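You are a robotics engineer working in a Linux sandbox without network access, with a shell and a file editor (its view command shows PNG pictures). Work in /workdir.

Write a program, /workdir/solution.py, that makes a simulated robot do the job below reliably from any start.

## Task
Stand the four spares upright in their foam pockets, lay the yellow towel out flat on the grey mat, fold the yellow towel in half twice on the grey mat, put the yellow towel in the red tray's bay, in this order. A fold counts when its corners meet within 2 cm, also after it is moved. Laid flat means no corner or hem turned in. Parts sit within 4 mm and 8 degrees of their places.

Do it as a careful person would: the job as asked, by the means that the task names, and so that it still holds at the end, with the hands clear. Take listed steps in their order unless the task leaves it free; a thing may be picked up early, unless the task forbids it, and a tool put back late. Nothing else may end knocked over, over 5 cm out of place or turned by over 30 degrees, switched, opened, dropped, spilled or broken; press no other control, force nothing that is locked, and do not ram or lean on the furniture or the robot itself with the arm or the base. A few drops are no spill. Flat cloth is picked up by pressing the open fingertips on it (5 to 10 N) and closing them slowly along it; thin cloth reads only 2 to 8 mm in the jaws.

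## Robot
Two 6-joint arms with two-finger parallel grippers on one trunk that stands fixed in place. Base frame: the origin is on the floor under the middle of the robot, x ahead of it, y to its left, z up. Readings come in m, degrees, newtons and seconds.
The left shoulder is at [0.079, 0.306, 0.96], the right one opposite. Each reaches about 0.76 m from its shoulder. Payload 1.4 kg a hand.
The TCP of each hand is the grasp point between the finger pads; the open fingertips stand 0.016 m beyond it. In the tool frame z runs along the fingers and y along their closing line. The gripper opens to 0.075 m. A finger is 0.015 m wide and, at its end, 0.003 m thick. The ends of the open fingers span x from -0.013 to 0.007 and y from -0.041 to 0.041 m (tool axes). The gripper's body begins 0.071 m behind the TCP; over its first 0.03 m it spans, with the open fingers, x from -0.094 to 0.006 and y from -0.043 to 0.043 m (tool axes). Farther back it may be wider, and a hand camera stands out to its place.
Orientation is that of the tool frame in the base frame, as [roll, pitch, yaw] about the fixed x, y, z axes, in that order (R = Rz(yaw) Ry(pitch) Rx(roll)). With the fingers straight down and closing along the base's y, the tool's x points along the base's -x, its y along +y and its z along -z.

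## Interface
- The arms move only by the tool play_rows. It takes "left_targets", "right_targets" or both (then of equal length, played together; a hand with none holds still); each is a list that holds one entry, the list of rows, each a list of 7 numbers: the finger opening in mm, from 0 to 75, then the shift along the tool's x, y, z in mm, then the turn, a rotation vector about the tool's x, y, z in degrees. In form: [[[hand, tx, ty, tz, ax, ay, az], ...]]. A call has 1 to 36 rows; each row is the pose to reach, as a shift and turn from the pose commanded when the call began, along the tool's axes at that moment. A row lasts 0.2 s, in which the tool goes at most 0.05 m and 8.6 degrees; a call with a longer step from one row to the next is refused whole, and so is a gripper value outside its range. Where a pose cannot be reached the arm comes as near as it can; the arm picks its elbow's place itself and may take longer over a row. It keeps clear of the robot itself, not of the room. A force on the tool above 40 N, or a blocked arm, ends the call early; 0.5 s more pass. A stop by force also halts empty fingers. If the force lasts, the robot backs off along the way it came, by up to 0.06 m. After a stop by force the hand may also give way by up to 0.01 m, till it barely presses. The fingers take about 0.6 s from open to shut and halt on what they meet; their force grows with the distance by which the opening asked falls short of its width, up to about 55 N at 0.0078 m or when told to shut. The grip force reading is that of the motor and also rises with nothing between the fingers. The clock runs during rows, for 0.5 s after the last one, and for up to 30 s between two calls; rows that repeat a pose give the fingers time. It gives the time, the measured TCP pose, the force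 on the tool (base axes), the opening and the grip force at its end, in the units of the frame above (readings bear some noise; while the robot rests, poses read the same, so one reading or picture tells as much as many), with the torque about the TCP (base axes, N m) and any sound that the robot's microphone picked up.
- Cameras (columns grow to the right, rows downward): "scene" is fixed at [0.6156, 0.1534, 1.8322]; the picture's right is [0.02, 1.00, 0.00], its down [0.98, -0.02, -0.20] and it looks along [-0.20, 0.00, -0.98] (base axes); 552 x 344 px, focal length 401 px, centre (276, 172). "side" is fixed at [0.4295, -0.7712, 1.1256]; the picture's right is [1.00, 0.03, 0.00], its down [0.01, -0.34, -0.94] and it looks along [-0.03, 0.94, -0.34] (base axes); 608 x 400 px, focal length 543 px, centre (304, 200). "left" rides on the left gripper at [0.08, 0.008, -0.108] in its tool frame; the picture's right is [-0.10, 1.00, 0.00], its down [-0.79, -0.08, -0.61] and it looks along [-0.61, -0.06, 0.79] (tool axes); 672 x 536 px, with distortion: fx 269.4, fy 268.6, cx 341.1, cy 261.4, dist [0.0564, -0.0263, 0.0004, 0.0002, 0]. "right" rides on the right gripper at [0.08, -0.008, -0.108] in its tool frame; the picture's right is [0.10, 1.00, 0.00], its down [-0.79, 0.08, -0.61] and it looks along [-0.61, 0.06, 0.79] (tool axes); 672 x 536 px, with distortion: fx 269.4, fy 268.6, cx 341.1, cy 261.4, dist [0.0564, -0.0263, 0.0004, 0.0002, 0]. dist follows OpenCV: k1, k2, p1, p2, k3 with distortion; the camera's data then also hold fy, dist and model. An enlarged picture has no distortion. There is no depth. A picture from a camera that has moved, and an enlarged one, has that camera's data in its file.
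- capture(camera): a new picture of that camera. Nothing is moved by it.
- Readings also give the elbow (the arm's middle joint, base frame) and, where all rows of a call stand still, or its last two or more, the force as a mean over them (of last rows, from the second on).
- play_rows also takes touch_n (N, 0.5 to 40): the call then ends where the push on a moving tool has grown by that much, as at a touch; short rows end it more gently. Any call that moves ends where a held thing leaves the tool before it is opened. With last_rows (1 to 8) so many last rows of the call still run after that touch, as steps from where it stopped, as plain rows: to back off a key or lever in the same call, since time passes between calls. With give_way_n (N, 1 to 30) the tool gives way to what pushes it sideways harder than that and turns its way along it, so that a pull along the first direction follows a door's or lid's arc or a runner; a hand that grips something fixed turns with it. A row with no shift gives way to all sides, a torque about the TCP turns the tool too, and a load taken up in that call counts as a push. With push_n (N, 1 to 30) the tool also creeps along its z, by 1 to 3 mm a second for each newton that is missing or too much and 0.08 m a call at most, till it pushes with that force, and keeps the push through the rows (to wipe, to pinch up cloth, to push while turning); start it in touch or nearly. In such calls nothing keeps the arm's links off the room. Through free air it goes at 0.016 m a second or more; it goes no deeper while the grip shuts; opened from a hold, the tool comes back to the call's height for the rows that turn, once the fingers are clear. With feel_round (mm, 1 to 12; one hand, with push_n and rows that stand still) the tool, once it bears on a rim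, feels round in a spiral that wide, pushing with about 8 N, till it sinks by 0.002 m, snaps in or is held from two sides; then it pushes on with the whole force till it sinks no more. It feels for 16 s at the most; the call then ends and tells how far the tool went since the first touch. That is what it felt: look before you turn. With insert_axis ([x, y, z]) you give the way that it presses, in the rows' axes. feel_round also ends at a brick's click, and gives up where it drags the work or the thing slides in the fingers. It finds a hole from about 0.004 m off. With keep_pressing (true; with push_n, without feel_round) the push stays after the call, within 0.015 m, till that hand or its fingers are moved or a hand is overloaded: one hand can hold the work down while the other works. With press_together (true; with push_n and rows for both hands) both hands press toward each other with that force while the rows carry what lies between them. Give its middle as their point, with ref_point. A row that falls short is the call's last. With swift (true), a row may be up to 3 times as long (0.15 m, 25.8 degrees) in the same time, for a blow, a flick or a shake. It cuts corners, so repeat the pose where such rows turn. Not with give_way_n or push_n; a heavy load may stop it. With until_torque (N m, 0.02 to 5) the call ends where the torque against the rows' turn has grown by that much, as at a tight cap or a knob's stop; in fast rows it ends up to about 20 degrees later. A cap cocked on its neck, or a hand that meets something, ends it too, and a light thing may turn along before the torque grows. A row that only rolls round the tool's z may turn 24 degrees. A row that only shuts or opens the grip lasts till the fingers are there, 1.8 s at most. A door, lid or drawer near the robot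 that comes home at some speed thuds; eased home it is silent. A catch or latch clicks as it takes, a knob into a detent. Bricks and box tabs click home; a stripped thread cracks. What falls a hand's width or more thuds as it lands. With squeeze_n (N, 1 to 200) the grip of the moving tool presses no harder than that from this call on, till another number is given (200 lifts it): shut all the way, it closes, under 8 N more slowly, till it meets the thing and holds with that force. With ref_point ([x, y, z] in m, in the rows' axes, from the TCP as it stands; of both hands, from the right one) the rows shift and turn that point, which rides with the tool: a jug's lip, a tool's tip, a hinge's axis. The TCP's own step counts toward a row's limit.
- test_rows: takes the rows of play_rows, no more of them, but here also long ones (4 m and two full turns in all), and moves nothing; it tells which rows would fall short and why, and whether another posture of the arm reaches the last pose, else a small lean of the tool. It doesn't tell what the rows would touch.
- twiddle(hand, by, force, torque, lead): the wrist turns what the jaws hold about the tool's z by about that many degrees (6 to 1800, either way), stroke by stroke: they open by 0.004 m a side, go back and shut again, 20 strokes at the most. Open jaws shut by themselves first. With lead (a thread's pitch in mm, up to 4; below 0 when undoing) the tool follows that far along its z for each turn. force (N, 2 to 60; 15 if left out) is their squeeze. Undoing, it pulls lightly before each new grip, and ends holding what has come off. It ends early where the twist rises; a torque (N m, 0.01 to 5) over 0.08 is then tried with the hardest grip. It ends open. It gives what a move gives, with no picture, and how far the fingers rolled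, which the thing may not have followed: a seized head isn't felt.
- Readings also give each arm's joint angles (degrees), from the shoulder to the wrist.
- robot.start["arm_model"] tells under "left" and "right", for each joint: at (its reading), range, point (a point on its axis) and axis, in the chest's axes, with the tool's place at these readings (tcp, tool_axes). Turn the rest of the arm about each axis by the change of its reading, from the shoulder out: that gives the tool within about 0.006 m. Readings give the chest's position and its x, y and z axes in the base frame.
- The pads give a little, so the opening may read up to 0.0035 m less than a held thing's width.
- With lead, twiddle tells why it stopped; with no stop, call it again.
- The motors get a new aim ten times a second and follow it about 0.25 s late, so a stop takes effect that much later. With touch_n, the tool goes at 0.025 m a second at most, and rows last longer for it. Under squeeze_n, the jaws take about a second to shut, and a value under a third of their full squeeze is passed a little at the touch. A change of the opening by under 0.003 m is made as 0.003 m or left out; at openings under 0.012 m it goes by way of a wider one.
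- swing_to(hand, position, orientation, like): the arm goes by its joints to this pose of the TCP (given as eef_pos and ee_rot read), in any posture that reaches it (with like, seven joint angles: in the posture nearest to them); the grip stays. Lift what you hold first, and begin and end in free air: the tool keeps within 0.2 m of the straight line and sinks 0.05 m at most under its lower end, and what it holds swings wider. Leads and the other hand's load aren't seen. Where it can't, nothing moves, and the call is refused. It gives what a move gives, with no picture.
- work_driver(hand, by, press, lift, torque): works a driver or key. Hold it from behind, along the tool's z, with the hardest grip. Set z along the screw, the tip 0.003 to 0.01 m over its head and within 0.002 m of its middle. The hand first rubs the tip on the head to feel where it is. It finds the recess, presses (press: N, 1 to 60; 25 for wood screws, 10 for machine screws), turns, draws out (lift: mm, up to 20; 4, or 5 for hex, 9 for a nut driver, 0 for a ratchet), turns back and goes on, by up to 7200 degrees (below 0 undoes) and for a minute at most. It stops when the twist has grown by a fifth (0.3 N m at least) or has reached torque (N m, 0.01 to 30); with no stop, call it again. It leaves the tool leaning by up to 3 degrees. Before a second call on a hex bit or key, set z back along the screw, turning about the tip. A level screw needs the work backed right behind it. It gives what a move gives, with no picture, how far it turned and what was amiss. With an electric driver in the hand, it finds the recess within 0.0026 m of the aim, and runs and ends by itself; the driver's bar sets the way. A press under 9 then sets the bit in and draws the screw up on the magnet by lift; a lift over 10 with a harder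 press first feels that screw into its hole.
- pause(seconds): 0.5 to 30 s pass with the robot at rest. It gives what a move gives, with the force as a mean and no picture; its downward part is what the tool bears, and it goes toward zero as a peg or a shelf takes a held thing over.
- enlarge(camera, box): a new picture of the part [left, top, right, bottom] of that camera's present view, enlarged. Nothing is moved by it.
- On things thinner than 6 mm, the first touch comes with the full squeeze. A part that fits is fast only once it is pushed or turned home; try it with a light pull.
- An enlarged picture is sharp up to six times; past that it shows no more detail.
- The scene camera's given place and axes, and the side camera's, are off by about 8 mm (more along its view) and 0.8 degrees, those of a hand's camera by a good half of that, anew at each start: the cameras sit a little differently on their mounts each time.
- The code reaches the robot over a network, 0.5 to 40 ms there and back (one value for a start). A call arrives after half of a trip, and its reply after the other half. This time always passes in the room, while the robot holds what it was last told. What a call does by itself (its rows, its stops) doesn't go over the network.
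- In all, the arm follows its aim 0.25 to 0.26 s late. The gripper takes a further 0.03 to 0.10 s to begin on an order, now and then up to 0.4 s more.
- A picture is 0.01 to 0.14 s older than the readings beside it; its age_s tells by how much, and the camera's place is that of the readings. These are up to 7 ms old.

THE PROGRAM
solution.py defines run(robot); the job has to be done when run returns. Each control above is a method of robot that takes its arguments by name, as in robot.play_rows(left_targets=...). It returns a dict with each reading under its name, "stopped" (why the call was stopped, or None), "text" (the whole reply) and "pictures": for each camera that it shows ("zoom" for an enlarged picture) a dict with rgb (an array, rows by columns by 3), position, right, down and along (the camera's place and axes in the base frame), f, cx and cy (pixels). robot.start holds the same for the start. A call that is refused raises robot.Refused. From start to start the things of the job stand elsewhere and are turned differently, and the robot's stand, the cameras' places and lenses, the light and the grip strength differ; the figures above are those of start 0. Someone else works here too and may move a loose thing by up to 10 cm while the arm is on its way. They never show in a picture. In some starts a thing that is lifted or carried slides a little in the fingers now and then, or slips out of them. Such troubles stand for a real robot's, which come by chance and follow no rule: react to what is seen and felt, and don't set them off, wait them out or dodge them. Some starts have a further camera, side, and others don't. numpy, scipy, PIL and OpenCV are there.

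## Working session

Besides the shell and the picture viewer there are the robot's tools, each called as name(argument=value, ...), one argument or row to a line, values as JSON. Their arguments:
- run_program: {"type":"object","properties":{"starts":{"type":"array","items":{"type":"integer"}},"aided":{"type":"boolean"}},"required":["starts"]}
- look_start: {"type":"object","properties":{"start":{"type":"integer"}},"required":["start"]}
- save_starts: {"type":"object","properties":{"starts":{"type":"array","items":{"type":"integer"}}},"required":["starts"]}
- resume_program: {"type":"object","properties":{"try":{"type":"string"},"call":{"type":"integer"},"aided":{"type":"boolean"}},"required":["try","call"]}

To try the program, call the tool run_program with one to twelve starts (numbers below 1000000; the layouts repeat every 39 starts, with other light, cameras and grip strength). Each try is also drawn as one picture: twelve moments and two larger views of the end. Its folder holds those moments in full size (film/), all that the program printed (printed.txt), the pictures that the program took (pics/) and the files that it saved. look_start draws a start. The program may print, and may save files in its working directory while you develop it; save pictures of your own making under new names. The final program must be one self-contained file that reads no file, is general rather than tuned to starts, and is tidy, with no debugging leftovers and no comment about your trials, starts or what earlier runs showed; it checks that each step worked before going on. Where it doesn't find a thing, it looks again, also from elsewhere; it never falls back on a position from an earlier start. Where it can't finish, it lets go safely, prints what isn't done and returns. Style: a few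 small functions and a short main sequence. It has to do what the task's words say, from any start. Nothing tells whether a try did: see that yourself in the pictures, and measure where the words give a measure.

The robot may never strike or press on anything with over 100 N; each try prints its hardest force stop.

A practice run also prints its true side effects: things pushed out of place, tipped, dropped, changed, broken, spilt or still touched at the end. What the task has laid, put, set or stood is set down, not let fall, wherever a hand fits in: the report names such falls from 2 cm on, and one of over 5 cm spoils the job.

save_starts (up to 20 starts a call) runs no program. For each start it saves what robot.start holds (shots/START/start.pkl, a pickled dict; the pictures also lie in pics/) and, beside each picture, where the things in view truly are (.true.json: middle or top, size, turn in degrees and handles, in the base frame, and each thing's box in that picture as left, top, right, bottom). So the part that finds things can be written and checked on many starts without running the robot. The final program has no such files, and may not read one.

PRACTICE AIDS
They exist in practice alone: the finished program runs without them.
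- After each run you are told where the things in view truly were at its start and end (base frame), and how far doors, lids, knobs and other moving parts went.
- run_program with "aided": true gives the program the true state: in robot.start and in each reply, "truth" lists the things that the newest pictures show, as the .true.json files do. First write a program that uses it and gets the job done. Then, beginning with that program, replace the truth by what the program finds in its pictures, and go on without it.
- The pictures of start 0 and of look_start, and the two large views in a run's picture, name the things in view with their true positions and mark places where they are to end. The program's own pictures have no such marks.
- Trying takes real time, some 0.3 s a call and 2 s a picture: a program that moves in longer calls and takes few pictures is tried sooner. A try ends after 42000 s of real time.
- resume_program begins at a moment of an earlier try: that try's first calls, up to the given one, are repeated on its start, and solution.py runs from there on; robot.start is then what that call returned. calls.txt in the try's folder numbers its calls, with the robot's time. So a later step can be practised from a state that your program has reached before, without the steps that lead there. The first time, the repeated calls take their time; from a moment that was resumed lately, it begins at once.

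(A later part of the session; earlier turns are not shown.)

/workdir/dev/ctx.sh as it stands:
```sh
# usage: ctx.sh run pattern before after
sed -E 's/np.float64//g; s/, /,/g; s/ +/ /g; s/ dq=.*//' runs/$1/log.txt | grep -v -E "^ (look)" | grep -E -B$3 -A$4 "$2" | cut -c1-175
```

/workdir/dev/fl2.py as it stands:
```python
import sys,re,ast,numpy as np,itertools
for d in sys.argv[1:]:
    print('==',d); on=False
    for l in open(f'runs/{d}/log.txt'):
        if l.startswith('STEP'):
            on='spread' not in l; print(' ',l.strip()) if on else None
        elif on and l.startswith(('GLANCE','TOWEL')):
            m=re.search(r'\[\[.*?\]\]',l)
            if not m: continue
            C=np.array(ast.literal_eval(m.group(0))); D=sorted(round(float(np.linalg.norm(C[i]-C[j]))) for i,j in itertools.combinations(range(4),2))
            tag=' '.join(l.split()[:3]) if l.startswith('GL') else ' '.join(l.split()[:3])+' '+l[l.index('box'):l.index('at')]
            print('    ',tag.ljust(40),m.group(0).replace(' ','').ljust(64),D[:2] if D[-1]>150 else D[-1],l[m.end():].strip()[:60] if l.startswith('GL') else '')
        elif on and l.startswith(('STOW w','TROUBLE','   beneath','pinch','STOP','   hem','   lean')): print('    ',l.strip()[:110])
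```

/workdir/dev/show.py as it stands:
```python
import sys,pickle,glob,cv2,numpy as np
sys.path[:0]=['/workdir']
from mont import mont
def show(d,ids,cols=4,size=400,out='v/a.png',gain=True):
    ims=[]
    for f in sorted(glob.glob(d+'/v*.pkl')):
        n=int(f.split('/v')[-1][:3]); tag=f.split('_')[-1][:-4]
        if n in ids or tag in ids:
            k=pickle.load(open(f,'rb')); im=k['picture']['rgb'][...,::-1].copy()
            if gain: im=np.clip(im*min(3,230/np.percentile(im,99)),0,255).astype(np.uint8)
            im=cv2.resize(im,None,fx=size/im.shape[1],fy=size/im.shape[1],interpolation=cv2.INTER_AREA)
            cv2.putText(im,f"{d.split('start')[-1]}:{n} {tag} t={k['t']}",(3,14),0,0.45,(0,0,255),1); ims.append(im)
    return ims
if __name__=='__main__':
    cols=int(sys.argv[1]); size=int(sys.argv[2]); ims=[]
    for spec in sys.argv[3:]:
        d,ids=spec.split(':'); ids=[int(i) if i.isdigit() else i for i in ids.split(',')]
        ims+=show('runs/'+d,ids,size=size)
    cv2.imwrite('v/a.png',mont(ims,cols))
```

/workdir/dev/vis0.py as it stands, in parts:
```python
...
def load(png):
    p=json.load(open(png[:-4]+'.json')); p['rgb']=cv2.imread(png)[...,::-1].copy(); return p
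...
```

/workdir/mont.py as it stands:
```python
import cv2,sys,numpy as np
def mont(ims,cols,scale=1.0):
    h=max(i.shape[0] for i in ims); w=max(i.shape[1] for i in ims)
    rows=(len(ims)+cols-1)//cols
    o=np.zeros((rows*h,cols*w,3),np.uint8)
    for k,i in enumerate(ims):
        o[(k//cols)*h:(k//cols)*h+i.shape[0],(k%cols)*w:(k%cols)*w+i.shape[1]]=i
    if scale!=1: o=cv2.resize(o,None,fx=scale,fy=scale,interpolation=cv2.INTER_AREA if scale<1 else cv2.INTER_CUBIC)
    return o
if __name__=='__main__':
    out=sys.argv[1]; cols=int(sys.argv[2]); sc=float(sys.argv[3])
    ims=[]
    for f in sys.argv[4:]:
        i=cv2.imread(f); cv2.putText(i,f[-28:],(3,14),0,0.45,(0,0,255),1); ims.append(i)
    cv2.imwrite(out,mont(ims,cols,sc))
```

```bash
cd /workdir; python3 dev/show.py 4 480 018_start1:38,40,41,42,43,44,45,47,48,49,50,51,52,55; cat runs/018_start1/printed.txt | head -60; python3 - <<'E'
import pickle
k=pickle.load(open('/workdir/runs/018_start1/v045_zoom.pkl','rb'))
for n,t in k['truth'].items():
    if 'towel' in n or 'tray' in n or 'mat' in n: print(n,t)
E
```

```text
yellow towel {'name': 'yellow towel', 'centre': [0.379, 0.251, 0.748], 'corners': [[0.451, 0.342, 0.739], [0.312, 0.341, 0.739], [0.309, 0.161, 0.745], [0.446, 0.153, 0.74]], 'top_z': 0.778, 'own_corners': [[0.451, 0.342, 0.739], [0.435, 0.345, 0.745], [0.447, 0.341, 0.747], [0.448, 0.325, 0.766]], 'lies_open': 0.28}
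grey mat {'name': 'grey mat', 'top': [0.49, 0.135, 0.735], 'size': [0.7, 0.45], 'yaw': -90.0}
red tray's bay {'name': "red tray's bay", 'top': [0.507, -0.195, 0.739], 'size': [0.22, 0.266], 'yaw': -90.0}
red call-out tray {'name': 'red call-out tray', 'centre': [0.465, -0.195, 0.75], 'size': [0.23, 0.36, 0.03], 'yaw': -90.0, 'tilt': 0, 'foot_top_z': [0.735, 0.765]}
```

View /workdir/v/a.png

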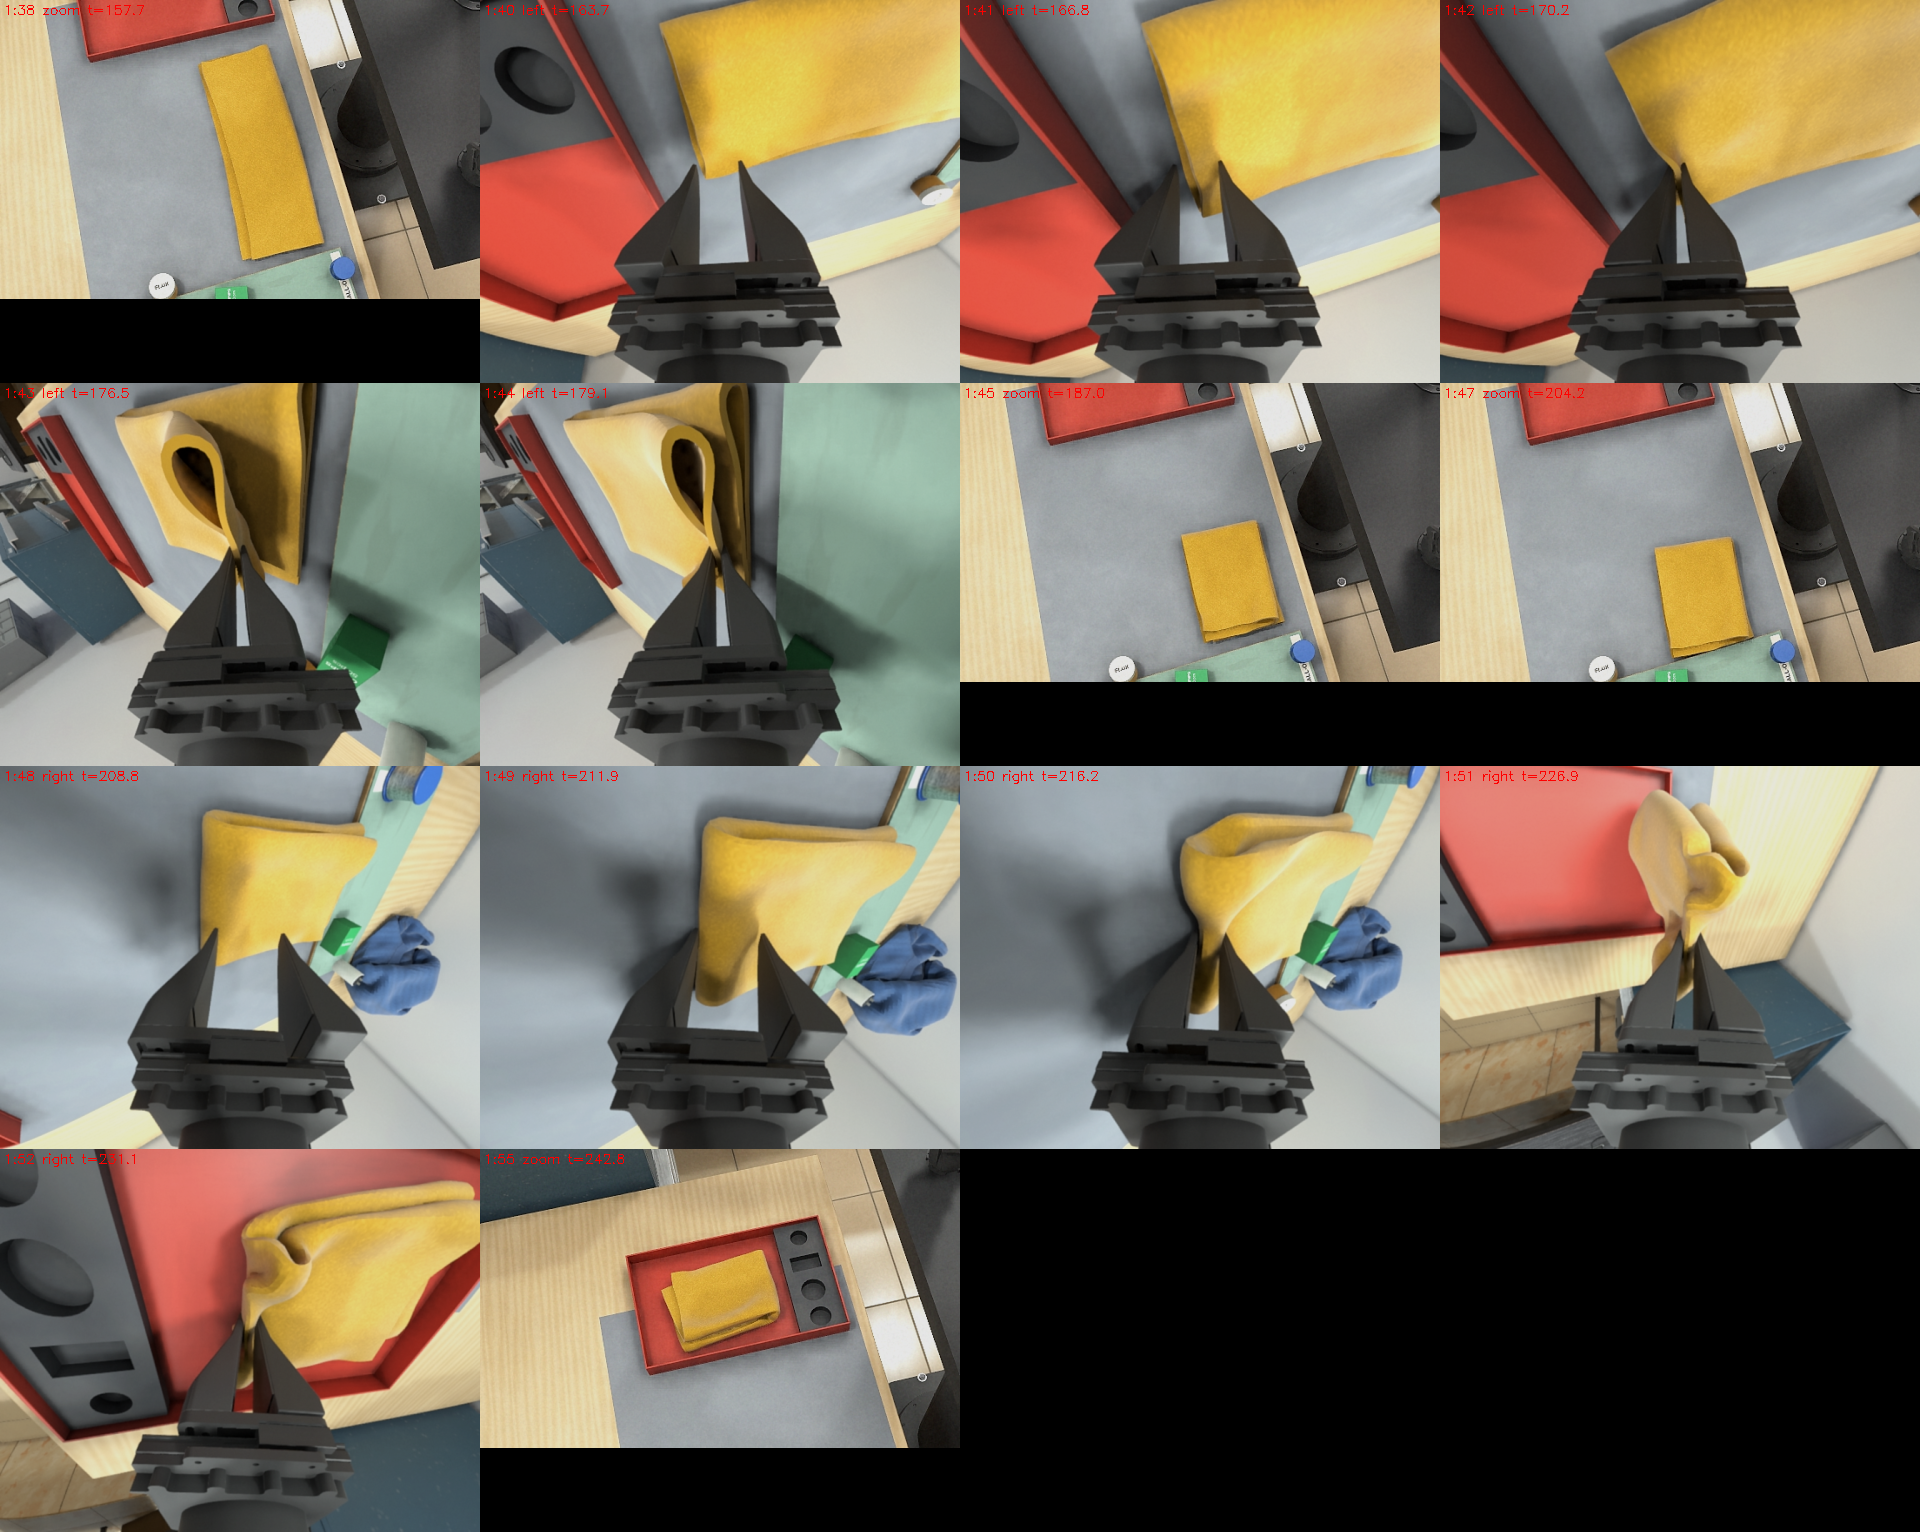

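View /workdir/runs/018_start1/film.png

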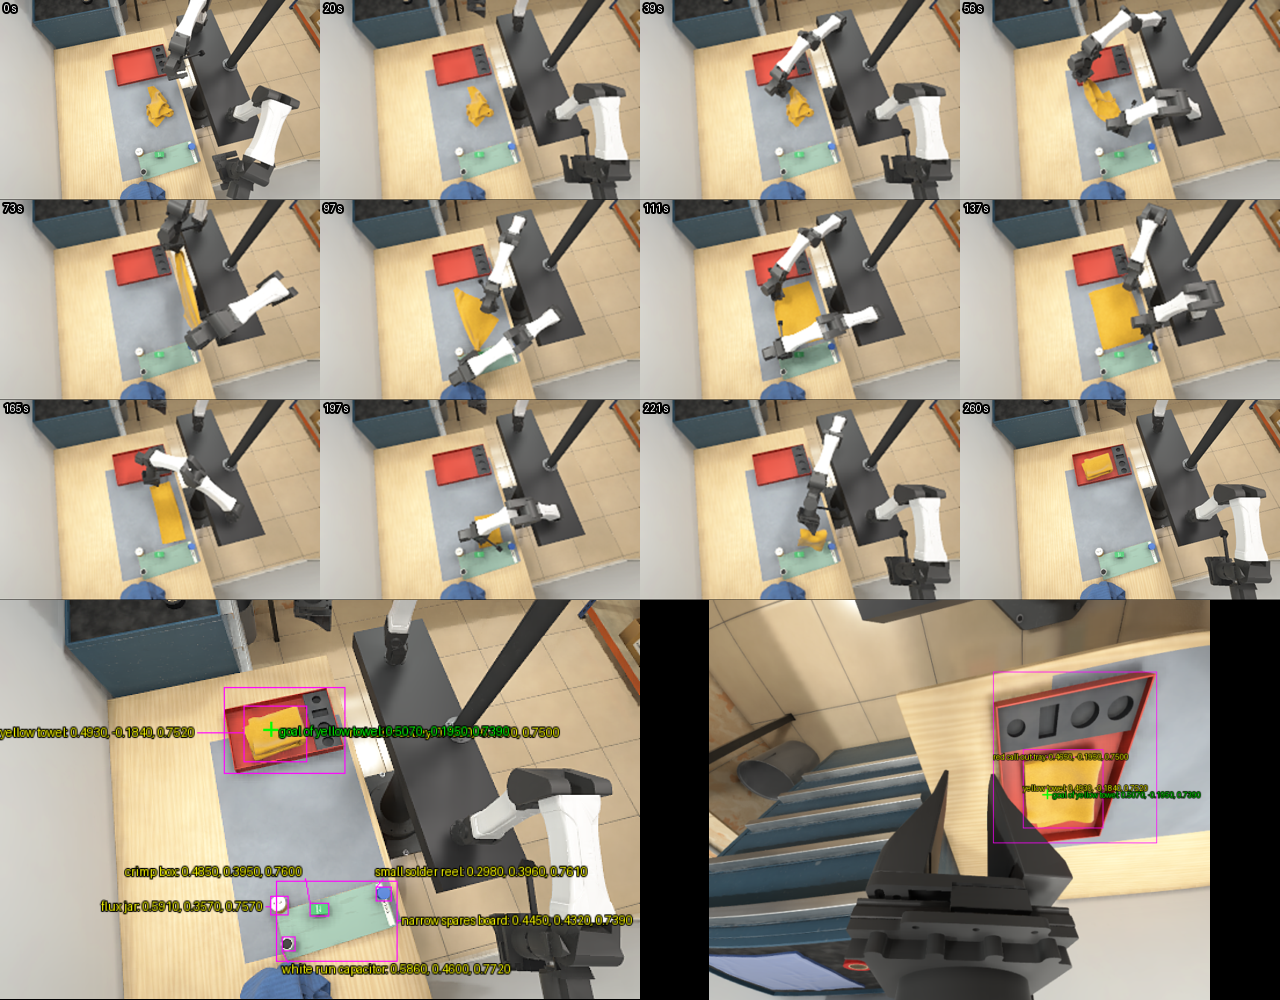

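```bash
cd /workdir; sed -n '/^P=\|P\.update\|P\[/p' runs/017_start1/solution.py | head; cat runs/017_start1/solution.py | tail -40; diff dev/src_017/k_folds.py src/k_folds.py | head -120
```

```text
    LIMIT=520; P['until']='stow'
        P.update(VAR[v]); note('VARIANT',v,rig.t); last=i==len(order)-1; b=o.box()
        P['spin3']=(-np.pi/2 if v in 'DFB' else 0) if last else 0
import glob, traceback
for _f in sorted(glob.glob('/workdir/src/[a-z]_*.py'))+['/workdir/dev/aid.py']: exec(compile(open(_f).read(),_f,'exec'))
VAR={'D':dict(angle3=np.pi,at3=(.5,-.3),tab3=.042),'F':dict(angle3=np.pi,at3=(.5,-.05),tab3=.042),'B':dict(angle3=np.pi-.8,at3=(.5,-.5),tab3=.058),
     'E':dict(angle3=np.pi/2,at3=(.15,-.5),tab3=.042),'A':dict(angle3=-.8,at3=(-.5,.5),tab3=.045)}
def towel_test(rig,order):
    global LIMIT
    LIMIT=520; P['until']='stow'
    o=put_towel_away(rig)
    if o in (True,False) or not is_folded(o,BUNDLE): return
    for i,v in enumerate(order):
        P.update(VAR[v]); note('VARIANT',v,rig.t); last=i==len(order)-1; b=o.box()
        P['spin3']=(-np.pi/2 if v in 'DFB' else 0) if last else 0
        try: stow(rig,o,None if last else Rect(at_height(work_centre(rig)+[-.06,-.07,0],TABLE),0,BAY_SIZE))
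        except Trouble as e:
            note('TROUBLE',e)
            if holds_cloth(rig.arm['right']): return
        o=see_towel(rig)
        if not is_folded(o,BUNDLE) and o.area>0.34*np.prod(TOWEL_SIZE): return
def run(robot):
    global LIMIT,TRIALS,MIN_TRIALS
    k=which(robot); rig=Rig(robot)
    try:
        rig.get_bearings()
        T={6:'DFBD',9:'FDED',16:'BDFB',19:'DBEF',2:'FBD',7:'DF'}
        if k in T:
            survey(rig); towel_test(rig,T[k])
        else:
            LIMIT,TRIALS,MIN_TRIALS=430,6,4
            if k in (1,10):
                for s in rig.spares: s.squeeze=200
            stand_spares(rig)
    except Exception: note('END',traceback.format_exc())
    note('END',rig.t)
6,7c6,9
<     """Carries the held cloth across in an arch and lets go of it at the goals, which follow the hem beneath."""
<     ways, tops = {}, {}
---
>     """Carries the held cloth across in an arch and lets go of it at the goals, which follow the hem beneath.
> 
>     The fingers come to point back along the cloth, so that its hem is not bent up."""
>     ways, ends, reach, lean = {}, {}, P["reach%d" % layers], P["lean%d" % layers]
9,11c11,13
<         a = at_height(rig.arm[hand].pose[0], TABLE)
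<         a = b - max(P["reach%d" % layers], (b - a) @ across) * across
<         arch = [(a + (b - a) * along + P["reach%d" % layers] * up * Z, R) for along, up in P["arch%d" % layers]]
---
>         a = b - max(reach, (b - rig.arm[hand].pose[0]) @ across) * across
>         arch = [(a + (b - a) * along + reach * up * Z, leaning(R, -across, lean * min(1, 1.4 * along)))
>                 for along, up in P["arch%d" % layers]]
15d16
<     ends = {}
21c22
<         ends[hand] = b + (shift if abs(shift) < 0.025 else 0) * across + (0.005 + 2 * layers * LAYER) * Z, R
---
>         ends[hand] = b + (shift if abs(shift) < 0.025 else 0) * across + P["end%d" % layers] * Z, leaning(R, -across, lean)
24c25
<     if LOOKS: [rig.look(hand) for hand in ends]; glance(rig, "placed")  #dbg
---
>     if LOOKS: [rig.look(hand) for hand in ends]; glance(rig, "placed"); note("   lean", [np.degrees(np.arcsin(-rig.arm[h].pose[1][:, 2] @ across)).round() for h in ends])  #dbg
25a27
>     glance(rig, "let go")  #dbg
31c33
<     near, far = ({hand: outline.tip(SIDE[hand] * left + sign * ahead) for hand in HANDS} for sign in (-1, 1))
---
>     near = {hand: outline.tip(SIDE[hand] * left - ahead) for hand in HANDS}
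36c38
<     drawn = work_centre(rig) + [-TOWEL_SIZE[0] / 2 - 0.035, 0, 0.13]
---
>     drawn = np.array([max(0.24, rig.bench.mat.corners()[:, 0].min() - 0.045), work_centre(rig)[1], TABLE + 0.14])
55c57
<     """Folds the left end of the strip onto the right one."""
---
>     """Folds the right end of the strip onto the left one."""
57,58c59,60
<     start, end = outline.tip(ahead + left), outline.tip(ahead - left)
<     pinch = Pinch(rig, "left", outline.nearest(start - P["inset2"] * ahead), -left, layers=2, tab=P["tab2"], steady=True)
---
>     start, end = outline.tip(ahead - left), outline.tip(ahead + left)
>     pinch = Pinch(rig, "left", outline.nearest(start - P["inset2"] * ahead), left, layers=2, tab=P["tab2"], steady=True)
61c63
<     goal = at_height(hem, TABLE) + P["short2"] * left + P["aside2"] * ahead
---
>     goal = at_height(hem, TABLE) - P["short2"] * left + P["aside2"] * ahead
63c65,81
<     lay_over(rig, {"left": (goal, hand_down(pinch.closing), hem)}, -left, 2)
---
>     lay_over(rig, {"left": (goal, hand_down(pinch.closing), hem)}, left, 2)
> 
> 
> def smooth_corner(rig, hand, outline, outward):
>     """Strokes the folded towel's loose corners outward with the closed fingers, and presses them flat."""
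>     arm, corner = rig.arm[hand], outline.tip(outward)
>     floor = at_height(corner, rig.terrain.at(corner - 0.02 * outward))
>     R = max((hand_down(sign * outward) for sign in (1, -1)), key=lambda R: R[:, 0] @ (arm.base - corner))
>     way = [(floor - back * outward + up * Z, R) for back, up in ((0.06, 0.05), (0.055, 0.024), (P["pat"], 0.016))]
>     arm.opening = 0.0
>     rig.travel({hand: way[0]})
>     rig.move({hand: way[1:]}, step=0.01)
>     low = arm.true.solve((floor - P["pat"] * outward + 0.008 * Z, R), arm.q, arm.true.safe)
>     rig.play({hand: [low] * P["hold"]}, forces={hand: -P["patn"] * Z})
>     glance(rig, "pressed")  #dbg
>     rig.lift([hand], 0.05, step=0.02)
>     arm.opening = 0.03
67c85
<     """Takes the folded towel by its hems and lays it in the bay."""
---
>     """Takes the folded towel by its spine, and lays it in the bay with its loose hems at the far end."""
69,71c87,89
<     inward = box.axes @ heading(P["angle3"])
<     hem = outline.nearest(box.point(*box.size * P["at3"]))
<     pinch = Pinch(rig, "right", hem, inward, None, 4, P["tab3"], steady=True)
---
>     inward, length = box.axes[:, 1], box.size[1] - 0.6 * P["tab3"]
>     hem = outline.nearest(box.point(P["at3"], -box.size[1] / 2))
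>     pinch = Pinch(rig, "right", hem, inward, -X, 4, P["tab3"], steady=True, scoop=P["scoop"])
74,82c92,97
<     held = pinch.hem + 0.6 * pinch.tab * inward
<     way = unit(at_height(box.centre - held, 0))
<     depth, R = (box.corners() - held) @ way, hand_down(pinch.closing)
<     depth, spin = depth.max(), turn(Z * (bay.yaw - box.yaw + P["spin3"]))
<     goal, back = bay.centre + spin @ at_height(held - box.centre, 0), spin @ way
<     high = depth + 0.05
<     lifting = [(held + depth * (ahead * way + up * Z), R) for ahead, up in ((0.3, 0.45), (0.65, 0.85))]
<     carry(rig, {"right": lifting + [(held + 0.8 * depth * way + (high + 0.03) * Z, R)]}, step=0.025)
<     carry(rig, {"right": (goal + 0.9 * depth * back + high * Z, spin @ R)}, step=0.025)
---
>     held, R = pinch.hem + 0.6 * pinch.tab * inward, leaning(hand_down(pinch.closing), inward, P["lean3"])
>     lifting = ((0.3, 0.5), (0.6, 0.9), (0.7, 1.25))
>     carry(rig, {"right": [(held + length * (ahead * inward + up * Z), R) for ahead, up in lifting]}, step=0.025)
>     along = bay.axes[:, 0]
>     R, goal = aligned(inward, along) @ R, bay.point(P["goal3"] - length / 2, -P["at3"])
>     carry(rig, {"right": (goal + length * (P["laying"][0][0] * along + 1.3 * Z), R)}, step=0.025)
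84,86c99
<     laying = ((0.9, 1.03), (0.55, 0.72), (0.1, 0.25))
<     carry(rig, {"right": [(goal + depth * (ahead * back + up * Z), spin @ R) for ahead, up in laying]
<                 + [(goal + 0.016 * Z, spin @ R)]}, step=0.02)
---
>     carry(rig, {"right": [(goal + length * (ahead * along + up * Z), R) for ahead, up in P["laying"]]}, step=0.02)
88c101
<     let_go(rig, {"right": -spin @ inward})
---
>     let_go(rig, {"right": -0.3 * along})
```

```bash
cd /workdir; for s in 0 1 16 19 2 6 7 9; do python3 dev/fl2.py 017_start$s | sed -n '1p;/fold_across/,$p' | grep -v -E "hem |lean \[|beneath|arched" | cut -c1-150 | sed -E 's/ +/ /g'; done
```

```text
== 017_start0
== 017_start1
== 017_start16
 STEP fold_across 204.1
 pinch left [-16, 193, 0] [ 0.0293 -0.9996 0. ] 0.0 True 0.026
 GLANCE closed 215.9 [[53,-182,6],[51,-177,18],[39,195,14],[43,189,5]] [12, 13] {'left': ([-10, 174, 8], 0.005
 GLANCE placed 224.7 [[53,-185,4],[54,-180,9],[56,-176,31],[8,-133,48]] 82 {'left': ([-2, -163, 21], 0.0059)}
 TOWEL 49 237.7 box [143. 191.] [[52,-185,5],[54,-179,10],[56,-186,16],[56,-168,27]] 28 
 pinch right [57, -184, 0] [-0.7254 0.6883 0. ] 0.14 True 0.058
 GLANCE closed 251.4 [[25,-150,6],[27,-148,10],[26,-151,6],[34,-147,32]] 28 {'right': ([15, -153, 4], 0.0096)}
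 STOW w 0.0096 {'angle3': 2.3415926535897933, 'at3': (0.5, -0.5), 'tab3': 0.058, 'spin3': 0}
 GLANCE hanging 258.6 [[-70,-71,18],[-92,24,245],[-92,23,240],[-92,17,267]] [5, 23] {'right': ([-96, 22, 247], 0.00
 GLANCE placed 263.1 [[-66,-86,3],[-1,-121,20],[-2,-124,16],[3,-117,42]] 85 {'right': ([-7, -122, 22], 0.0092)}
 TOWEL 56 270.3 box [143. 191.] [[-15,-158,3],[111,-173,3],[105,-188,6],[98,-197,8]] 127 
 TOWEL 57 270.3 box [143. 191.] [[-15,-158,3],[111,-173,3],[105,-188,6],[98,-197,8]] 127 
 TOWEL 58 270.3 box [143. 191.] [[-15,-158,3],[111,-173,3],[105,-188,6],[98,-197,8]] 127 
 TOWEL 59 270.3 box [143. 191.] [[-15,-158,3],[111,-173,3],[105,-188,6],[98,-197,8]] 127 
== 017_start19
 STEP fold_across 211.1
 pinch left [10, 178, 0] [ 0.0023 -1. 0. ] 0.0 True 0.026
 GLANCE closed 222.3 [[73,-188,8],[69,-189,16],[75,179,12],[66,184,4]] [9, 13] {'left': ([17, 162, 7], 0.0058)
 GLANCE placed 231.0 [[74,-190,6],[71,-191,12],[68,-195,27],[17,-149,44]] 80 {'left': ([7, -180, 21], 0.006)}
 TOWEL 49 240.3 box [141. 196.] [[74,-189,5],[71,-191,10],[72,-197,20],[57,-179,43]] 43 
 pinch right [73, -165, 0] [-0.9994 -0.0343 0. ] 0.28 True 0.042
 GLANCE closed 252.7 [[65,-179,23],[62,-180,31],[40,-186,37],[48,-169,40]] 29 {'right': ([43, -159, 18], 0.0086)}
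 STOW w 0.0084 {'angle3': 3.141592653589793, 'at3': (0.5, -0.3), 'tab3': 0.042, 'spin3': 0}
 GLANCE hanging 261.1 [[-58,0,252],[-62,-5,257],[-72,-24,254],[-82,-5,257]] 28 {'right': ([-84, 5, 235], 0.0082)}
 GLANCE placed 265.6 [[45,-139,41],[37,-141,51],[19,-151,55],[21,-127,55]] 32 {'right': ([22, -121, 29], 0.0084)}
 TOWEL 56 274.2 box [141. 197.] [[88,-168,13],[82,-179,10],[75,-184,21],[77,-169,30]] 23 
 pinch right [77, -183, 0] [-0.7628 0.6466 0. ] 0.14 True 0.058
 GLANCE closed 286.4 [[56,-136,13],[48,-143,9],[44,-147,8],[39,-153,60]] 53 {'right': ([40, -151, 14], 0.011)}
 STOW w 0.0108 {'angle3': 2.3415926535897933, 'at3': (0.5, -0.5), 'tab3': 0.058, 'spin3': 0}
 GLANCE hanging 297.5 [[-169,12,27],[-68,20,244],[-76,24,241],[-92,22,290]] [9, 52] {'right': ([-77, 21, 249], 0.00
 GLANCE placed 302.2 [[-172,-30,3],[22,-131,18],[15,-137,19],[12,-133,69]] [9, 50] {'right': ([12, -138, 23], 0.00
 TOWEL 62 309.2 box [290. 169.] [[-167,-70,16],[71,-204,3],[54,-212,22],[64,-218,36]] [18, 27] 
 pinch right [-12, -171, 0] [0.5474 0.8369 0. ] 0.0 True 0.042
 GLANCE closed 320.6 [[-160,-85,21],[63,-199,3],[41,-205,3],[55,-203,23]] [22, 23] {'right': ([15, -133, 15], 0.0
 STOW w 0.009 {'angle3': 1.5707963267948966, 'at3': (0.15, -0.5), 'tab3': 0.042, 'spin3': 0}
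 GLANCE hanging 334.7 [[-71,-37,132],[-80,-33,237],[-89,-33,245],[-71,-29,284]] [12, 43] {'right': ([-120, 33, 273], 0.
 GLANCE placed 339.8 [[10,-142,3],[78,-112,3],[67,-130,6],[102,-132,14]] 93 {'right': ([19, -119, 25], 0.0072)}
 TOWEL 70 348.4 box [164. 324.] [[2,-142,3],[71,-166,14],[-61,-391,7],[9,-426,7]] [74, 78] 
== 017_start2
 STEP fold_across 130.3
 pinch left [-58, 196, 0] [-0.025 -0.9997 0. ] 0.0 True 0.026
 GLANCE closed 142.6 [[-4,-176,16],[-3,-179,7],[7,191,3],[4,189,21]] [10, 18] {'left': ([-51, 176, 8], 0.004
 GLANCE placed 151.1 [[-1,-176,9],[-2,-180,3],[-10,-157,39],[-5,-177,26]] 43 {'left': ([-62, -158, 19], 0.0036)}
 TOWEL 42 160.2 box [140. 191.] [[-1,-174,9],[-2,-178,3],[-7,-165,21],[-1,-180,14]] 23 
 TOWEL 44 160.2 box [140. 191.] [[-1,-174,9],[-2,-178,3],[-7,-165,21],[-1,-180,14]] 23 
 pinch right [-3, -179, 0] [-0.7012 0.713 0. ] 0.42 True 0.058
 GLANCE closed 173.0 [[-30,-141,16],[-33,-143,9],[-28,-140,47],[-32,-144,22]] 38 {'right': ([-39, -142, 13], 0.0086)}
 STOW w 0.0086 {'angle3': 2.3415926535897933, 'at3': (0.5, -0.5), 'tab3': 0.058, 'spin3': 0}
 GLANCE hanging 180.1 [[-147,3,242],[-148,3,234],[-150,-2,272],[-150,-1,246]] 38 {'right': ([-153, 3, 238], 0.0086)}
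 GLANCE placed 184.5 [[-50,-123,30],[-53,-127,23],[-49,-117,60],[-53,-126,36]] 39 {'right': ([-60, -123, 26], 0.0086)}
 TOWEL 50 191.5 box [140. 185.] [[6,-218,37],[13,-212,21],[-3,-117,26],[5,-218,44]] 103 
 pinch right [13, -185, 0] [-1. -0.0031 0. ] 1.0 True 0.042
 TROUBLE the towel is not where it was seen
 TOWEL 52 203.2 box [140. 185.] [[6,-218,37],[13,-212,21],[-3,-117,26],[5,-218,44]] 103 
== 017_start6
 STEP fold_across 383.4
 pinch left [-13, 195, 0] [-0.0193 -0.9998 0. ] 0.0 True 0.026
 GLANCE closed 395.2 [[42,-178,15],[42,-181,4],[44,195,4],[38,199,13]] [11, 12] {'left': ([-12, 180, 9], 0.008
 GLANCE placed 403.8 [[43,-180,10],[42,-183,3],[19,-133,49],[20,-144,40]] 72 {'left': ([-19, -159, 24], 0.0042)}
 TOWEL 64 413.5 box [139. 202.] [[43,-178,9],[41,-181,3],[32,-164,32],[33,-199,13]] 40 
 pinch right [40, -161, 0] [-0.9999 0.0137 0. ] 0.56 True 0.042
 GLANCE closed 428.5 [[19,-174,17],[18,-176,12],[18,-165,34],[21,-192,29]] 28 {'right': ([13, -160, 12], 0.0081)}
 STOW w 0.0078 {'angle3': 3.141592653589793, 'at3': (0.5, -0.3), 'tab3': 0.042, 'spin3': 0}
 GLANCE hanging 436.0 [[-119,1,253],[-118,-1,248],[-127,10,266],[-125,-16,273]] 30 {'right': ([-120, 11, 245], 0.0075)}
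 GLANCE placed 440.3 [[-1,-135,39],[0,-138,36],[-7,-119,49],[-4,-141,65]] 29 {'right': ([-4, -125, 27], 0.0075)}
 TOWEL 71 453.9 box [141. 197.] [[45,-147,11],[35,-154,3],[40,-130,31],[46,-162,13]] 37 
 pinch right [30, -74, 0] [-0.9938 -0.111 0. ] 1.0 True 0.042
 GLANCE closed 469.1 [[46,-145,19],[36,-154,4],[17,-128,50],[43,-154,36]] 56 {'right': ([6, -77, 17], 0.0135)}
 STOW w 0.0129 {'angle3': 3.141592653589793, 'at3': (0.5, -0.05), 'tab3': 0.042, 'spin3': 0}
 GLANCE hanging 476.4 [[-78,-19,162],[20,-69,5],[-123,-92,233],[-97,-127,207]] [51, 111] {'right': ([-127, -59, 182], 
 GLANCE placed 480.5 [[7,-52,12],[34,-73,7],[-16,-107,79],[35,-82,25]] 94 {'right': ([-14, -71, 30], 0.0132)}
 TOWEL 77 489.6 box [147. 191.] [[16,-54,10],[42,-81,4],[58,-107,28],[42,-73,13]] 70 
 pinch right [50, -107, 0] [-0.9493 0.3143 0. ] 0.56 True 0.058
 TROUBLE the towel is not where it was seen
 TOWEL 79 498.9 box [147. 191.] [[16,-54,10],[42,-81,4],[58,-107,28],[42,-73,13]] 70 
 TOWEL 80 498.9 box [147. 192.] [[16,-54,10],[42,-81,4],[58,-107,28],[42,-73,13]] 70 
== 017_start7
 STEP fold_across 203.5
 TOWEL 44 203.5 box [149. 387.] [[-20,-186,8],[-46,-199,3],[-17,169,3],[-20,171,16]] [13, 29] 
 STEP fold_across 203.5
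 TOWEL 46 203.5 box [149. 387.] [[-20,-186,8],[-46,-199,3],[-17,169,3],[-20,171,16]] [13, 29] 
 STEP fold_across 203.5
 TOWEL 48 203.5 box [149. 387.] [[-20,-186,8],[-46,-199,3],[-17,169,3],[-20,171,16]] [13, 29] 
 STEP fold_across 203.5
 TOWEL 50 203.5 box [149. 387.] [[-20,-186,8],[-46,-199,3],[-17,169,3],[-20,171,16]] [13, 29] 
 STEP fold_across 203.5
 TOWEL 52 203.5 box [149. 387.] [[-20,-186,8],[-46,-199,3],[-17,169,3],[-20,171,16]] [13, 29] 
 STEP fold_across 203.5
 TOWEL 54 203.5 box [149. 387.] [[-20,-186,8],[-46,-199,3],[-17,169,3],[-20,171,16]] [13, 29] 
 STEP fold_across 203.5
 TOWEL 56 203.5 box [149. 387.] [[-20,-186,8],[-46,-199,3],[-17,169,3],[-20,171,16]] [13, 29] 
 STEP fold_across 203.5
 TOWEL 58 203.5 box [149. 387.] [[-20,-186,8],[-46,-199,3],[-17,169,3],[-20,171,16]] [13, 29] 
 STEP fold_across 203.5
 TOWEL 60 203.5 box [149. 387.] [[-20,-186,8],[-46,-199,3],[-17,169,3],[-20,171,16]] [13, 29] 
 STEP fold_across 203.5
 TOWEL 62 203.5 box [149. 387.] [[-20,-186,8],[-46,-199,3],[-17,169,3],[-20,171,16]] [13, 29] 
 STEP fold_across 203.5
 TOWEL 64 203.5 box [149. 387.] [[-20,-186,8],[-46,-199,3],[-17,169,3],[-20,171,16]] [13, 29] 
 STEP fold_across 203.5
 TOWEL 66 203.5 box [149. 387.] [[-20,-186,8],[-46,-199,3],[-17,169,3],[-20,171,16]] [13, 29] 
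 STEP fold_across 203.5
 TOWEL 68 203.5 box [149. 387.] [[-20,-186,8],[-46,-199,3],[-17,169,3],[-20,171,16]] [13, 29] 
 STEP fold_across 203.5
 TOWEL 70 203.5 box [149. 387.] [[-20,-186,8],[-46,-199,3],[-17,169,3],[-20,171,16]] [13, 29] 
 STEP fold_across 203.5
 TOWEL 72 203.5 box [149. 387.] [[-20,-186,8],[-46,-199,3],[-17,169,3],[-20,171,16]] [13, 29] 
 STEP fold_across 203.5
 TOWEL 74 203.5 box [149. 387.] [[-20,-186,8],[-46,-199,3],[-17,169,3],[-20,171,16]] [13, 29] 
 STEP fold_across 203.5
 TOWEL 76 203.5 box [149. 387.] [[-20,-186,8],[-46,-199,3],[-17,169,3],[-20,171,16]] [13, 29] 
 STEP fold_across 203.5
 TOWEL 78 203.5 box [149. 387.] [[-20,-186,8],[-46,-199,3],[-17,169,3],[-20,171,16]] [13, 29] 
 STEP fold_across 203.5
 TOWEL 80 203.5 box [149. 387.] [[-20,-186,8],[-46,-199,3],[-17,169,3],[-20,171,16]] [13, 29] 
 STEP fold_across 203.5
 TOWEL 82 203.5 box [149. 387.] [[-20,-186,8],[-46,-199,3],[-17,169,3],[-20,171,16]] [13, 29] 
 STEP fold_across 203.5
 TOWEL 84 203.5 box [149. 387.] [[-20,-186,8],[-46,-199,3],[-17,169,3],[-20,171,16]] [13, 29] 
 STEP fold_across 203.5
 TOWEL 86 203.5 box [149. 387.] [[-20,-186,8],[-46,-199,3],[-17,169,3],[-20,171,16]] [13, 29] 
 STEP fold_across 203.5
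 TOWEL 88 203.5 box [149. 387.] [[-20,-186,8],[-46,-199,3],[-17,169,3],[-20,171,16]] [13, 29] 
 STEP fold_across 203.5
 TOWEL 90 203.5 box [149. 387.] [[-20,-186,8],[-46,-199,3],[-17,169,3],[-20,171,16]] [13, 29] 
 STEP fold_across 203.5
 TOWEL 92 203.5 box [149. 387.] [[-20,-186,8],[-46,-199,3],[-17,169,3],[-20,171,16]] [13, 29] 
 STEP fold_across 203.5
 TOWEL 94 203.5 box [149. 387.] [[-20,-186,8],[-46,-199,3],[-17,169,3],[-20,171,16]] [13, 29] 
 STEP fold_across 203.5
== 017_start9
 STEP fold_across 194.8
 pinch left [24, 208, 0] [-0.0236 -0.9997 0. ] 0.0 True 0.026
 GLANCE closed 206.8 [[77,-161,16],[76,-167,6],[89,203,4],[80,205,15]] [12, 14] {'left': ([26, 193, 9], 0.008)
 GLANCE placed 215.4 [[81,-164,10],[79,-170,3],[65,-130,45],[72,-166,21]] 60 {'left': ([20, -146, 18], 0.0058)}
 TOWEL 51 224.6 box [141. 190.] [[82,-162,9],[79,-168,3],[76,-145,31],[80,-166,14]] 36 
 pinch right [80, -86, 0] [-0.9999 -0.0115 0. ] 0.42 True 0.042
 GLANCE closed 239.3 [[58,-155,38],[78,-156,13],[65,-136,52],[47,-161,46]] 46 {'right': ([49, -87, 16], 0.009)}
 STOW w 0.008 {'angle3': 3.141592653589793, 'at3': (0.5, -0.05), 'tab3': 0.042, 'spin3': 0}
 GLANCE hanging 246.3 [[-65,-96,210],[-44,-53,159],[-104,-77,240],[-77,-107,206]] 104 {'right': ([-80, -34, 194], 0.0077)
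 GLANCE placed 250.7 [[55,-126,35],[58,-121,9],[7,-114,78],[42,-144,45]] 86 {'right': ([16, -73, 26], 0.0077)}
 TOWEL 58 259.5 box [151. 187.] [[61,-141,3],[59,-125,3],[72,-120,18],[49,-155,6]] 44 
 pinch right [70, -114, 0] [-0.9788 -0.2047 0. ] 0.42 True 0.042
 GLANCE closed 273.4 [[52,-141,13],[59,-126,3],[42,-126,21],[50,-154,17]] 33 {'right': ([39, -121, 16], 0.0086)}
 STOW w 0.008 {'angle3': 3.141592653589793, 'at3': (0.5, -0.3), 'tab3': 0.042, 'spin3': 0}
 GLANCE hanging 281.0 [[-65,0,240],[-12,-56,3],[-84,9,244],[-61,-14,245]] [15, 21] {'right': ([-84, 9, 237], 0.00
 GLANCE placed 285.4 [[42,-133,25],[23,-72,2],[28,-116,32],[32,-150,36]] 86 {'right': ([27, -115, 24], 0.0074)}
 TOWEL 64 293.9 box [139. 236.] [[47,-144,17],[23,-71,3],[66,-107,5],[45,-152,22]] 86 
 pinch right [45, -153, 0] [-0.438 0.899 0. ] 0.0 True 0.042
 GLANCE closed 305.4 [[50,-134,5],[24,-73,2],[73,-111,3],[32,-120,2]] 66 {'right': ([31, -119, 8], 0.008)}
 STOW w 0.007 {'angle3': 1.5707963267948966, 'at3': (0.15, -0.5), 'tab3': 0.042, 'spin3': 0}
 GLANCE hanging 313.0 [[-8,-117,7],[-23,-34,3],[-3,14,269],[-45,38,252]] [51, 84] {'right': ([-48, 37, 259], 0.0
 GLANCE placed 318.0 [[-13,-125,2],[-23,-38,2],[60,-143,22],[8,-146,11]] 135 {'right': ([5, -145, 19], 0.0067)}
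 TOWEL 70 324.7 box [149. 265.] [[-14,-125,3],[-23,-38,2],[60,-145,3],[19,-178,3]] 146 
 pinch right [55, -120, 0] [-0.9915 -0.1302 0. ] 0.28 True 0.042
 GLANCE closed 337.8 [[-14,-125,3],[-23,-38,2],[45,-145,3],[18,-178,3]] 146 {'right': ([38, -122, 6], 0.0)}
 TROUBLE the pinch missed the towel
 TOWEL 74 349.6 box [144. 266.] [[-15,-125,3],[-23,-38,2],[56,-145,4],[18,-179,3]] 147 
```

```bash
cd /workdir; for r in runs/012* runs/013* runs/014* runs/015*; do if grep -q -E "FOLD left start" $r/log.txt; then echo "== $r"; grep -E "^(FOLD|GLANCE|TOWEL|pinch|STOW)" $r/log.txt | grep -A12 -m1 -E "^FOLD right" | tail -9 | sed -E 's/np.float64//g; s/, /,/g; s/ +/ /g; s/ yaw.*TRUE//; s/ open.*//' | cut -c1-150; fi; done 2>/dev/null | head -130; grep -n "inset2" dev/src_01[235]/*.py runs/015_start9/solution.py runs/013_start9/solution.py runs/014_start9/solution.py| cut -c1-200
```

```text
== runs/013_start14
GLANCE closed 240.2 [[160,199,6],[145,194,15],[188,-166,16],[197,-173,7]] {'left': ([102,182,10],0.0074)}
GLANCE lifted 242.0 [[155,194,23],[148,167,45],[188,-166,16],[197,-173,7]] {'left': ([103,163,38],0.0056)}
FOLD left start [158,191,3] end [197,-177,3] [196,-171,3] a [102,166,0] b [136,-154,0] w 0.0056
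GLANCE placed 249.0 [[196,-148,18],[181,-160,33],[190,-169,11],[198,-175,6]] {'left': ([138,-154,21],0.0059)}
TOWEL 64 257.6 box [152. 196.] at [121. -83.] [[194,-150,17],[184,-172,15],[188,-169,10],[197,-176,5]]
pinch right [0.4404 0.1456 0.735 ] [0.9968 0.0796 0. ] 0.14 True 0.028
GLANCE closed 271.9 [[188,-150,17],[176,-172,15],[181,-169,10],[190,-176,5]] {'right': ([65,-78,9],0.0089)}
GLANCE hanging 278.8 [[86,-410,66],[57,-398,64],[51,-373,46],[54,-360,16]] {'right': ([82,-328,180],0.0081)}
GLANCE placed 282.2 [[97,-408,26],[73,-423,20],[71,-423,10],[39,-369,7]] {'right': ([-31,-328,24],0.0081)}
== runs/013_start16
GLANCE closed 302.1 [[167,193,4],[157,188,25],[171,-181,10],[187,-179,3]] {'left': ([109,179,10],0.007)}
GLANCE lifted 303.9 [[153,193,14],[157,165,44],[171,-181,10],[187,-179,3]] {'left': ([108,161,34],0.0033)}
FOLD left start [165,182,3] end [185,-186,3] [186,-178,3] a [106,158,0] b [124,-157,0] w 0.0033
GLANCE placed 311.1 [[177,-139,42],[176,-157,50],[176,-189,9],[192,-186,3]] {'left': ([130,-154,27],0.0033)}
TOWEL 69 324.5 box [147. 196.] at [ 122. -109.] [[182,-181,30],[178,-200,14],[177,-188,9],[192,-186,3]]
pinch right [0.4751 0.0847 0.735 ] [0.9953 0.0973 0. ] 0.0 True 0.028
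GLANCE closed 338.0 [[175,-184,29],[169,-203,13],[169,-190,9],[184,-188,3]] {'right': ([70,-106,14],0.0081)}
GLANCE hanging 344.3 [[104,-403,83],[74,-410,77],[63,-399,77],[48,-363,44]] {'right': ([89,-327,187],0.0078)}
GLANCE placed 347.8 [[82,-413,27],[64,-424,8],[54,-422,7],[24,-367,6]] {'right': ([-17,-325,25],0.0078)}
== runs/013_start17
GLANCE closed 394.8 [[93,195,3],[81,194,21],[52,-178,11],[64,-177,10]] {'left': ([31,187,11],0.0071)}
GLANCE lifted 396.5 [[79,192,19],[72,182,40],[52,-178,11],[64,-177,10]] {'left': ([27,165,36],0.0055)}
FOLD left start [90,182,3] end [63,-183,3] [62,-177,3] a [30,169,0] b [5,-150,0] w 0.0055
GLANCE placed 404.1 [[61,-156,38],[54,-163,46],[57,-188,10],[69,-186,8]] {'left': ([12,-153,28],0.0057)}
TOWEL 78 412.9 box [142. 201.] at [ 2. -102.] [[62,-186,23],[52,-201,14],[56,-189,9],[68,-187,4]]
pinch right [0.4899 0.0083 0.735 ] [ 0.9987 -0.0502 0. ] 0.0 True 0.028
GLANCE closed 426.1 [[56,-182,22],[46,-198,13],[50,-186,9],[62,-185,4]] {'right': ([-48,-96,13],0.0083)}
GLANCE hanging 434.4 [[152,-381,65],[81,-408,67],[63,-392,54],[47,-380,26]] {'right': ([72,-329,160],0.0077)}
GLANCE placed 440.9 [[107,-379,24],[76,-405,7],[51,-394,12],[49,-399,7]] {'right': ([-9,-330,37],0.0076)}
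== runs/013_start19
GLANCE closed 420.8 [[186,195,5],[171,192,19],[173,-175,15],[174,-180,10]] {'left': ([153,189,13],0.0076)}
GLANCE lifted 422.7 [[186,171,30],[170,170,41],[173,-175,15],[174,-180,10]] {'left': ([153,169,37],0.0056)}
FOLD left start [185,188,3] end [175,-178,3] [174,-177,3] a [145,172,0] b [136,-155,0] w 0.0056
GLANCE placed 429.8 [[170,-149,24],[154,-150,31],[181,-192,13],[183,-197,7]] {'left': ([140,-151,22],0.0064)}
TOWEL 81 443.4 box [145. 206.] at [ 117. -103.] [[165,-168,21],[147,-183,15],[173,-202,14],[174,-207,9]]
pinch right [0.4384 0.0344 0.735 ] [ 0.9986 -0.053 0. ] 0.0 True 0.036
GLANCE closed 457.2 [[161,-170,21],[141,-184,15],[162,-207,13],[166,-211,8]] {'right': ([72,-102,8],0.0082)}
GLANCE hanging 463.5 [[128,-389,84],[112,-401,94],[64,-398,55],[43,-374,21]] {'right': ([87,-329,171],0.008)}
GLANCE placed 467.0 [[81,-393,44],[60,-407,38],[40,-397,12],[34,-389,7]] {'right': ([-9,-332,27],0.0078)}
== runs/013_start2
GLANCE closed 446.0 [[141,193,3],[132,180,20],[163,-176,18],[164,-180,9]] {'left': ([105,177,13],0.0065)}
GLANCE lifted 447.8 [[137,176,19],[129,162,37],[163,-176,18],[164,-180,9]] {'left': ([105,158,35],0.0036)}
FOLD left start [143,177,3] end [163,-190,3] [163,-179,3] a [104,159,0] b [123,-161,0] w 0.0036
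GLANCE placed 455.0 [[165,-153,21],[154,-154,29],[177,-191,17],[177,-195,11]] {'left': ([127,-157,22],0.0032)}
TOWEL 85 468.9 box [143. 201.] at [ 102. -110.] [[166,-162,24],[158,-182,15],[177,-197,15],[176,-201,9]]
pinch right [0.5131 0.1017 0.735 ] [0.9941 0.1088 0. ] 0.42 True 0.028
GLANCE closed 484.1 [[163,-163,21],[152,-183,15],[169,-200,15],[169,-203,10]] {'right': ([53,-120,11],0.0047)}
GLANCE hanging 487.7 [[184,-166,22],[173,-186,15],[191,-202,16],[191,-205,10]] {'right': ([97,-106,63],0.0047)}
GLANCE placed 488.9 [[182,-179,26],[172,-199,22],[192,-212,13],[191,-214,7]] {'right': ([75,-143,20],0.0043)}
== runs/013_start7
GLANCE closed 381.2 [[88,179,10],[90,184,3],[87,-190,6],[75,-186,18]] {'left': ([33,165,12],0.0054)}
GLANCE lifted 383.0 [[88,166,40],[83,177,20],[87,-190,6],[75,-186,18]] {'left': ([36,146,43],0.0054)}
FOLD left start [90,173,3] end [84,-197,3] [85,-191,3] a [28,151,0] b [24,-163,0] w 0.0054
GLANCE placed 390.5 [[86,-175,43],[82,-164,44],[93,-210,6],[83,-206,15]] {'left': ([31,-164,22],0.0037)}
TOWEL 77 404.5 box [145. 190.] at [ 27. -122.] [[87,-210,28],[89,-201,26],[93,-210,4],[84,-208,12]]
pinch right [0.4935 0.0688 0.735 ] [0.9994 0.0345 0. ] 0.14 True 0.036
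GLANCE closed 417.8 [[79,-212,30],[83,-202,27],[86,-212,5],[76,-211,12]] {'right': ([-16,-121,11],0.0088)}
GLANCE hanging 423.8 [[75,-412,61],[104,-399,65],[68,-372,21],[63,-404,62]] {'right': ([79,-332,169],0.0085)}
GLANCE placed 427.1 [[79,-429,13],[97,-406,15],[58,-404,7],[56,-423,9]] {'right': ([-13,-332,29],0.0082)}
== runs/013_start9
FOLD right start [-71,-192,3] end [196,-177,3] [188,-176,3] a [-61,-179,0] b [172,-166,0] w 0.0026
GLANCE placed 330.6 [[168,196,3],[142,197,19],[178,-175,7],[196,-169,3]] {'left': ([142,180,14],0.0016),'right': ([177,-164,13],0.0026)}
TOWEL 76 340.9 box [143. 381.] at [112. 9.] [[164,196,4],[141,202,19],[190,-165,19],[195,-172,3]]
pinch left [0.4943 0.3469 0.735 ] [ 0.0847 -0.9964 0. ] 0.0 True 0.026
TOWEL 79 352.2 box [143. 382.] at [111. 9.] [[164,196,4],[141,202,19],[190,-165,19],[195,-172,3]]
pinch left [0.4215 0.3391 0.735 ] [ 0.7604 -0.6495 0. ] 0.0 False 0.03
TOWEL 82 379.8 box [274. 157.] at [78. 20.] [[235,147,18],[250,118,65],[6,-32,3],[-17,17,6]]
pinch right [0.3997 0.0378 0.735 ] [0.2023 0.9793 0. ] 0.0 False 0.03
dev/src_013/h_towel.py:204:    fold_over(rig, outline, -left, {"left": ahead}, P["inset2"], 2, P["tab2"], 0.004)
dev/src_015/j_towel.py:204:    fold_over(rig, outline, -left, {"left": ahead}, P["inset2"], 2, P["tab2"], 0.004)
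runs/013_start9/solution.py:27:            P=dict(tab1=rng.choice([0.014,0.018]),inset2=rng.choice([0.04,0.06]),tab2=rng.choice([0.02,0.026]),tab3=rng.choice([0.028,0.036])); note('PARAMS',P)grep: runs/014_start9/solution.py: No such file or directory
```

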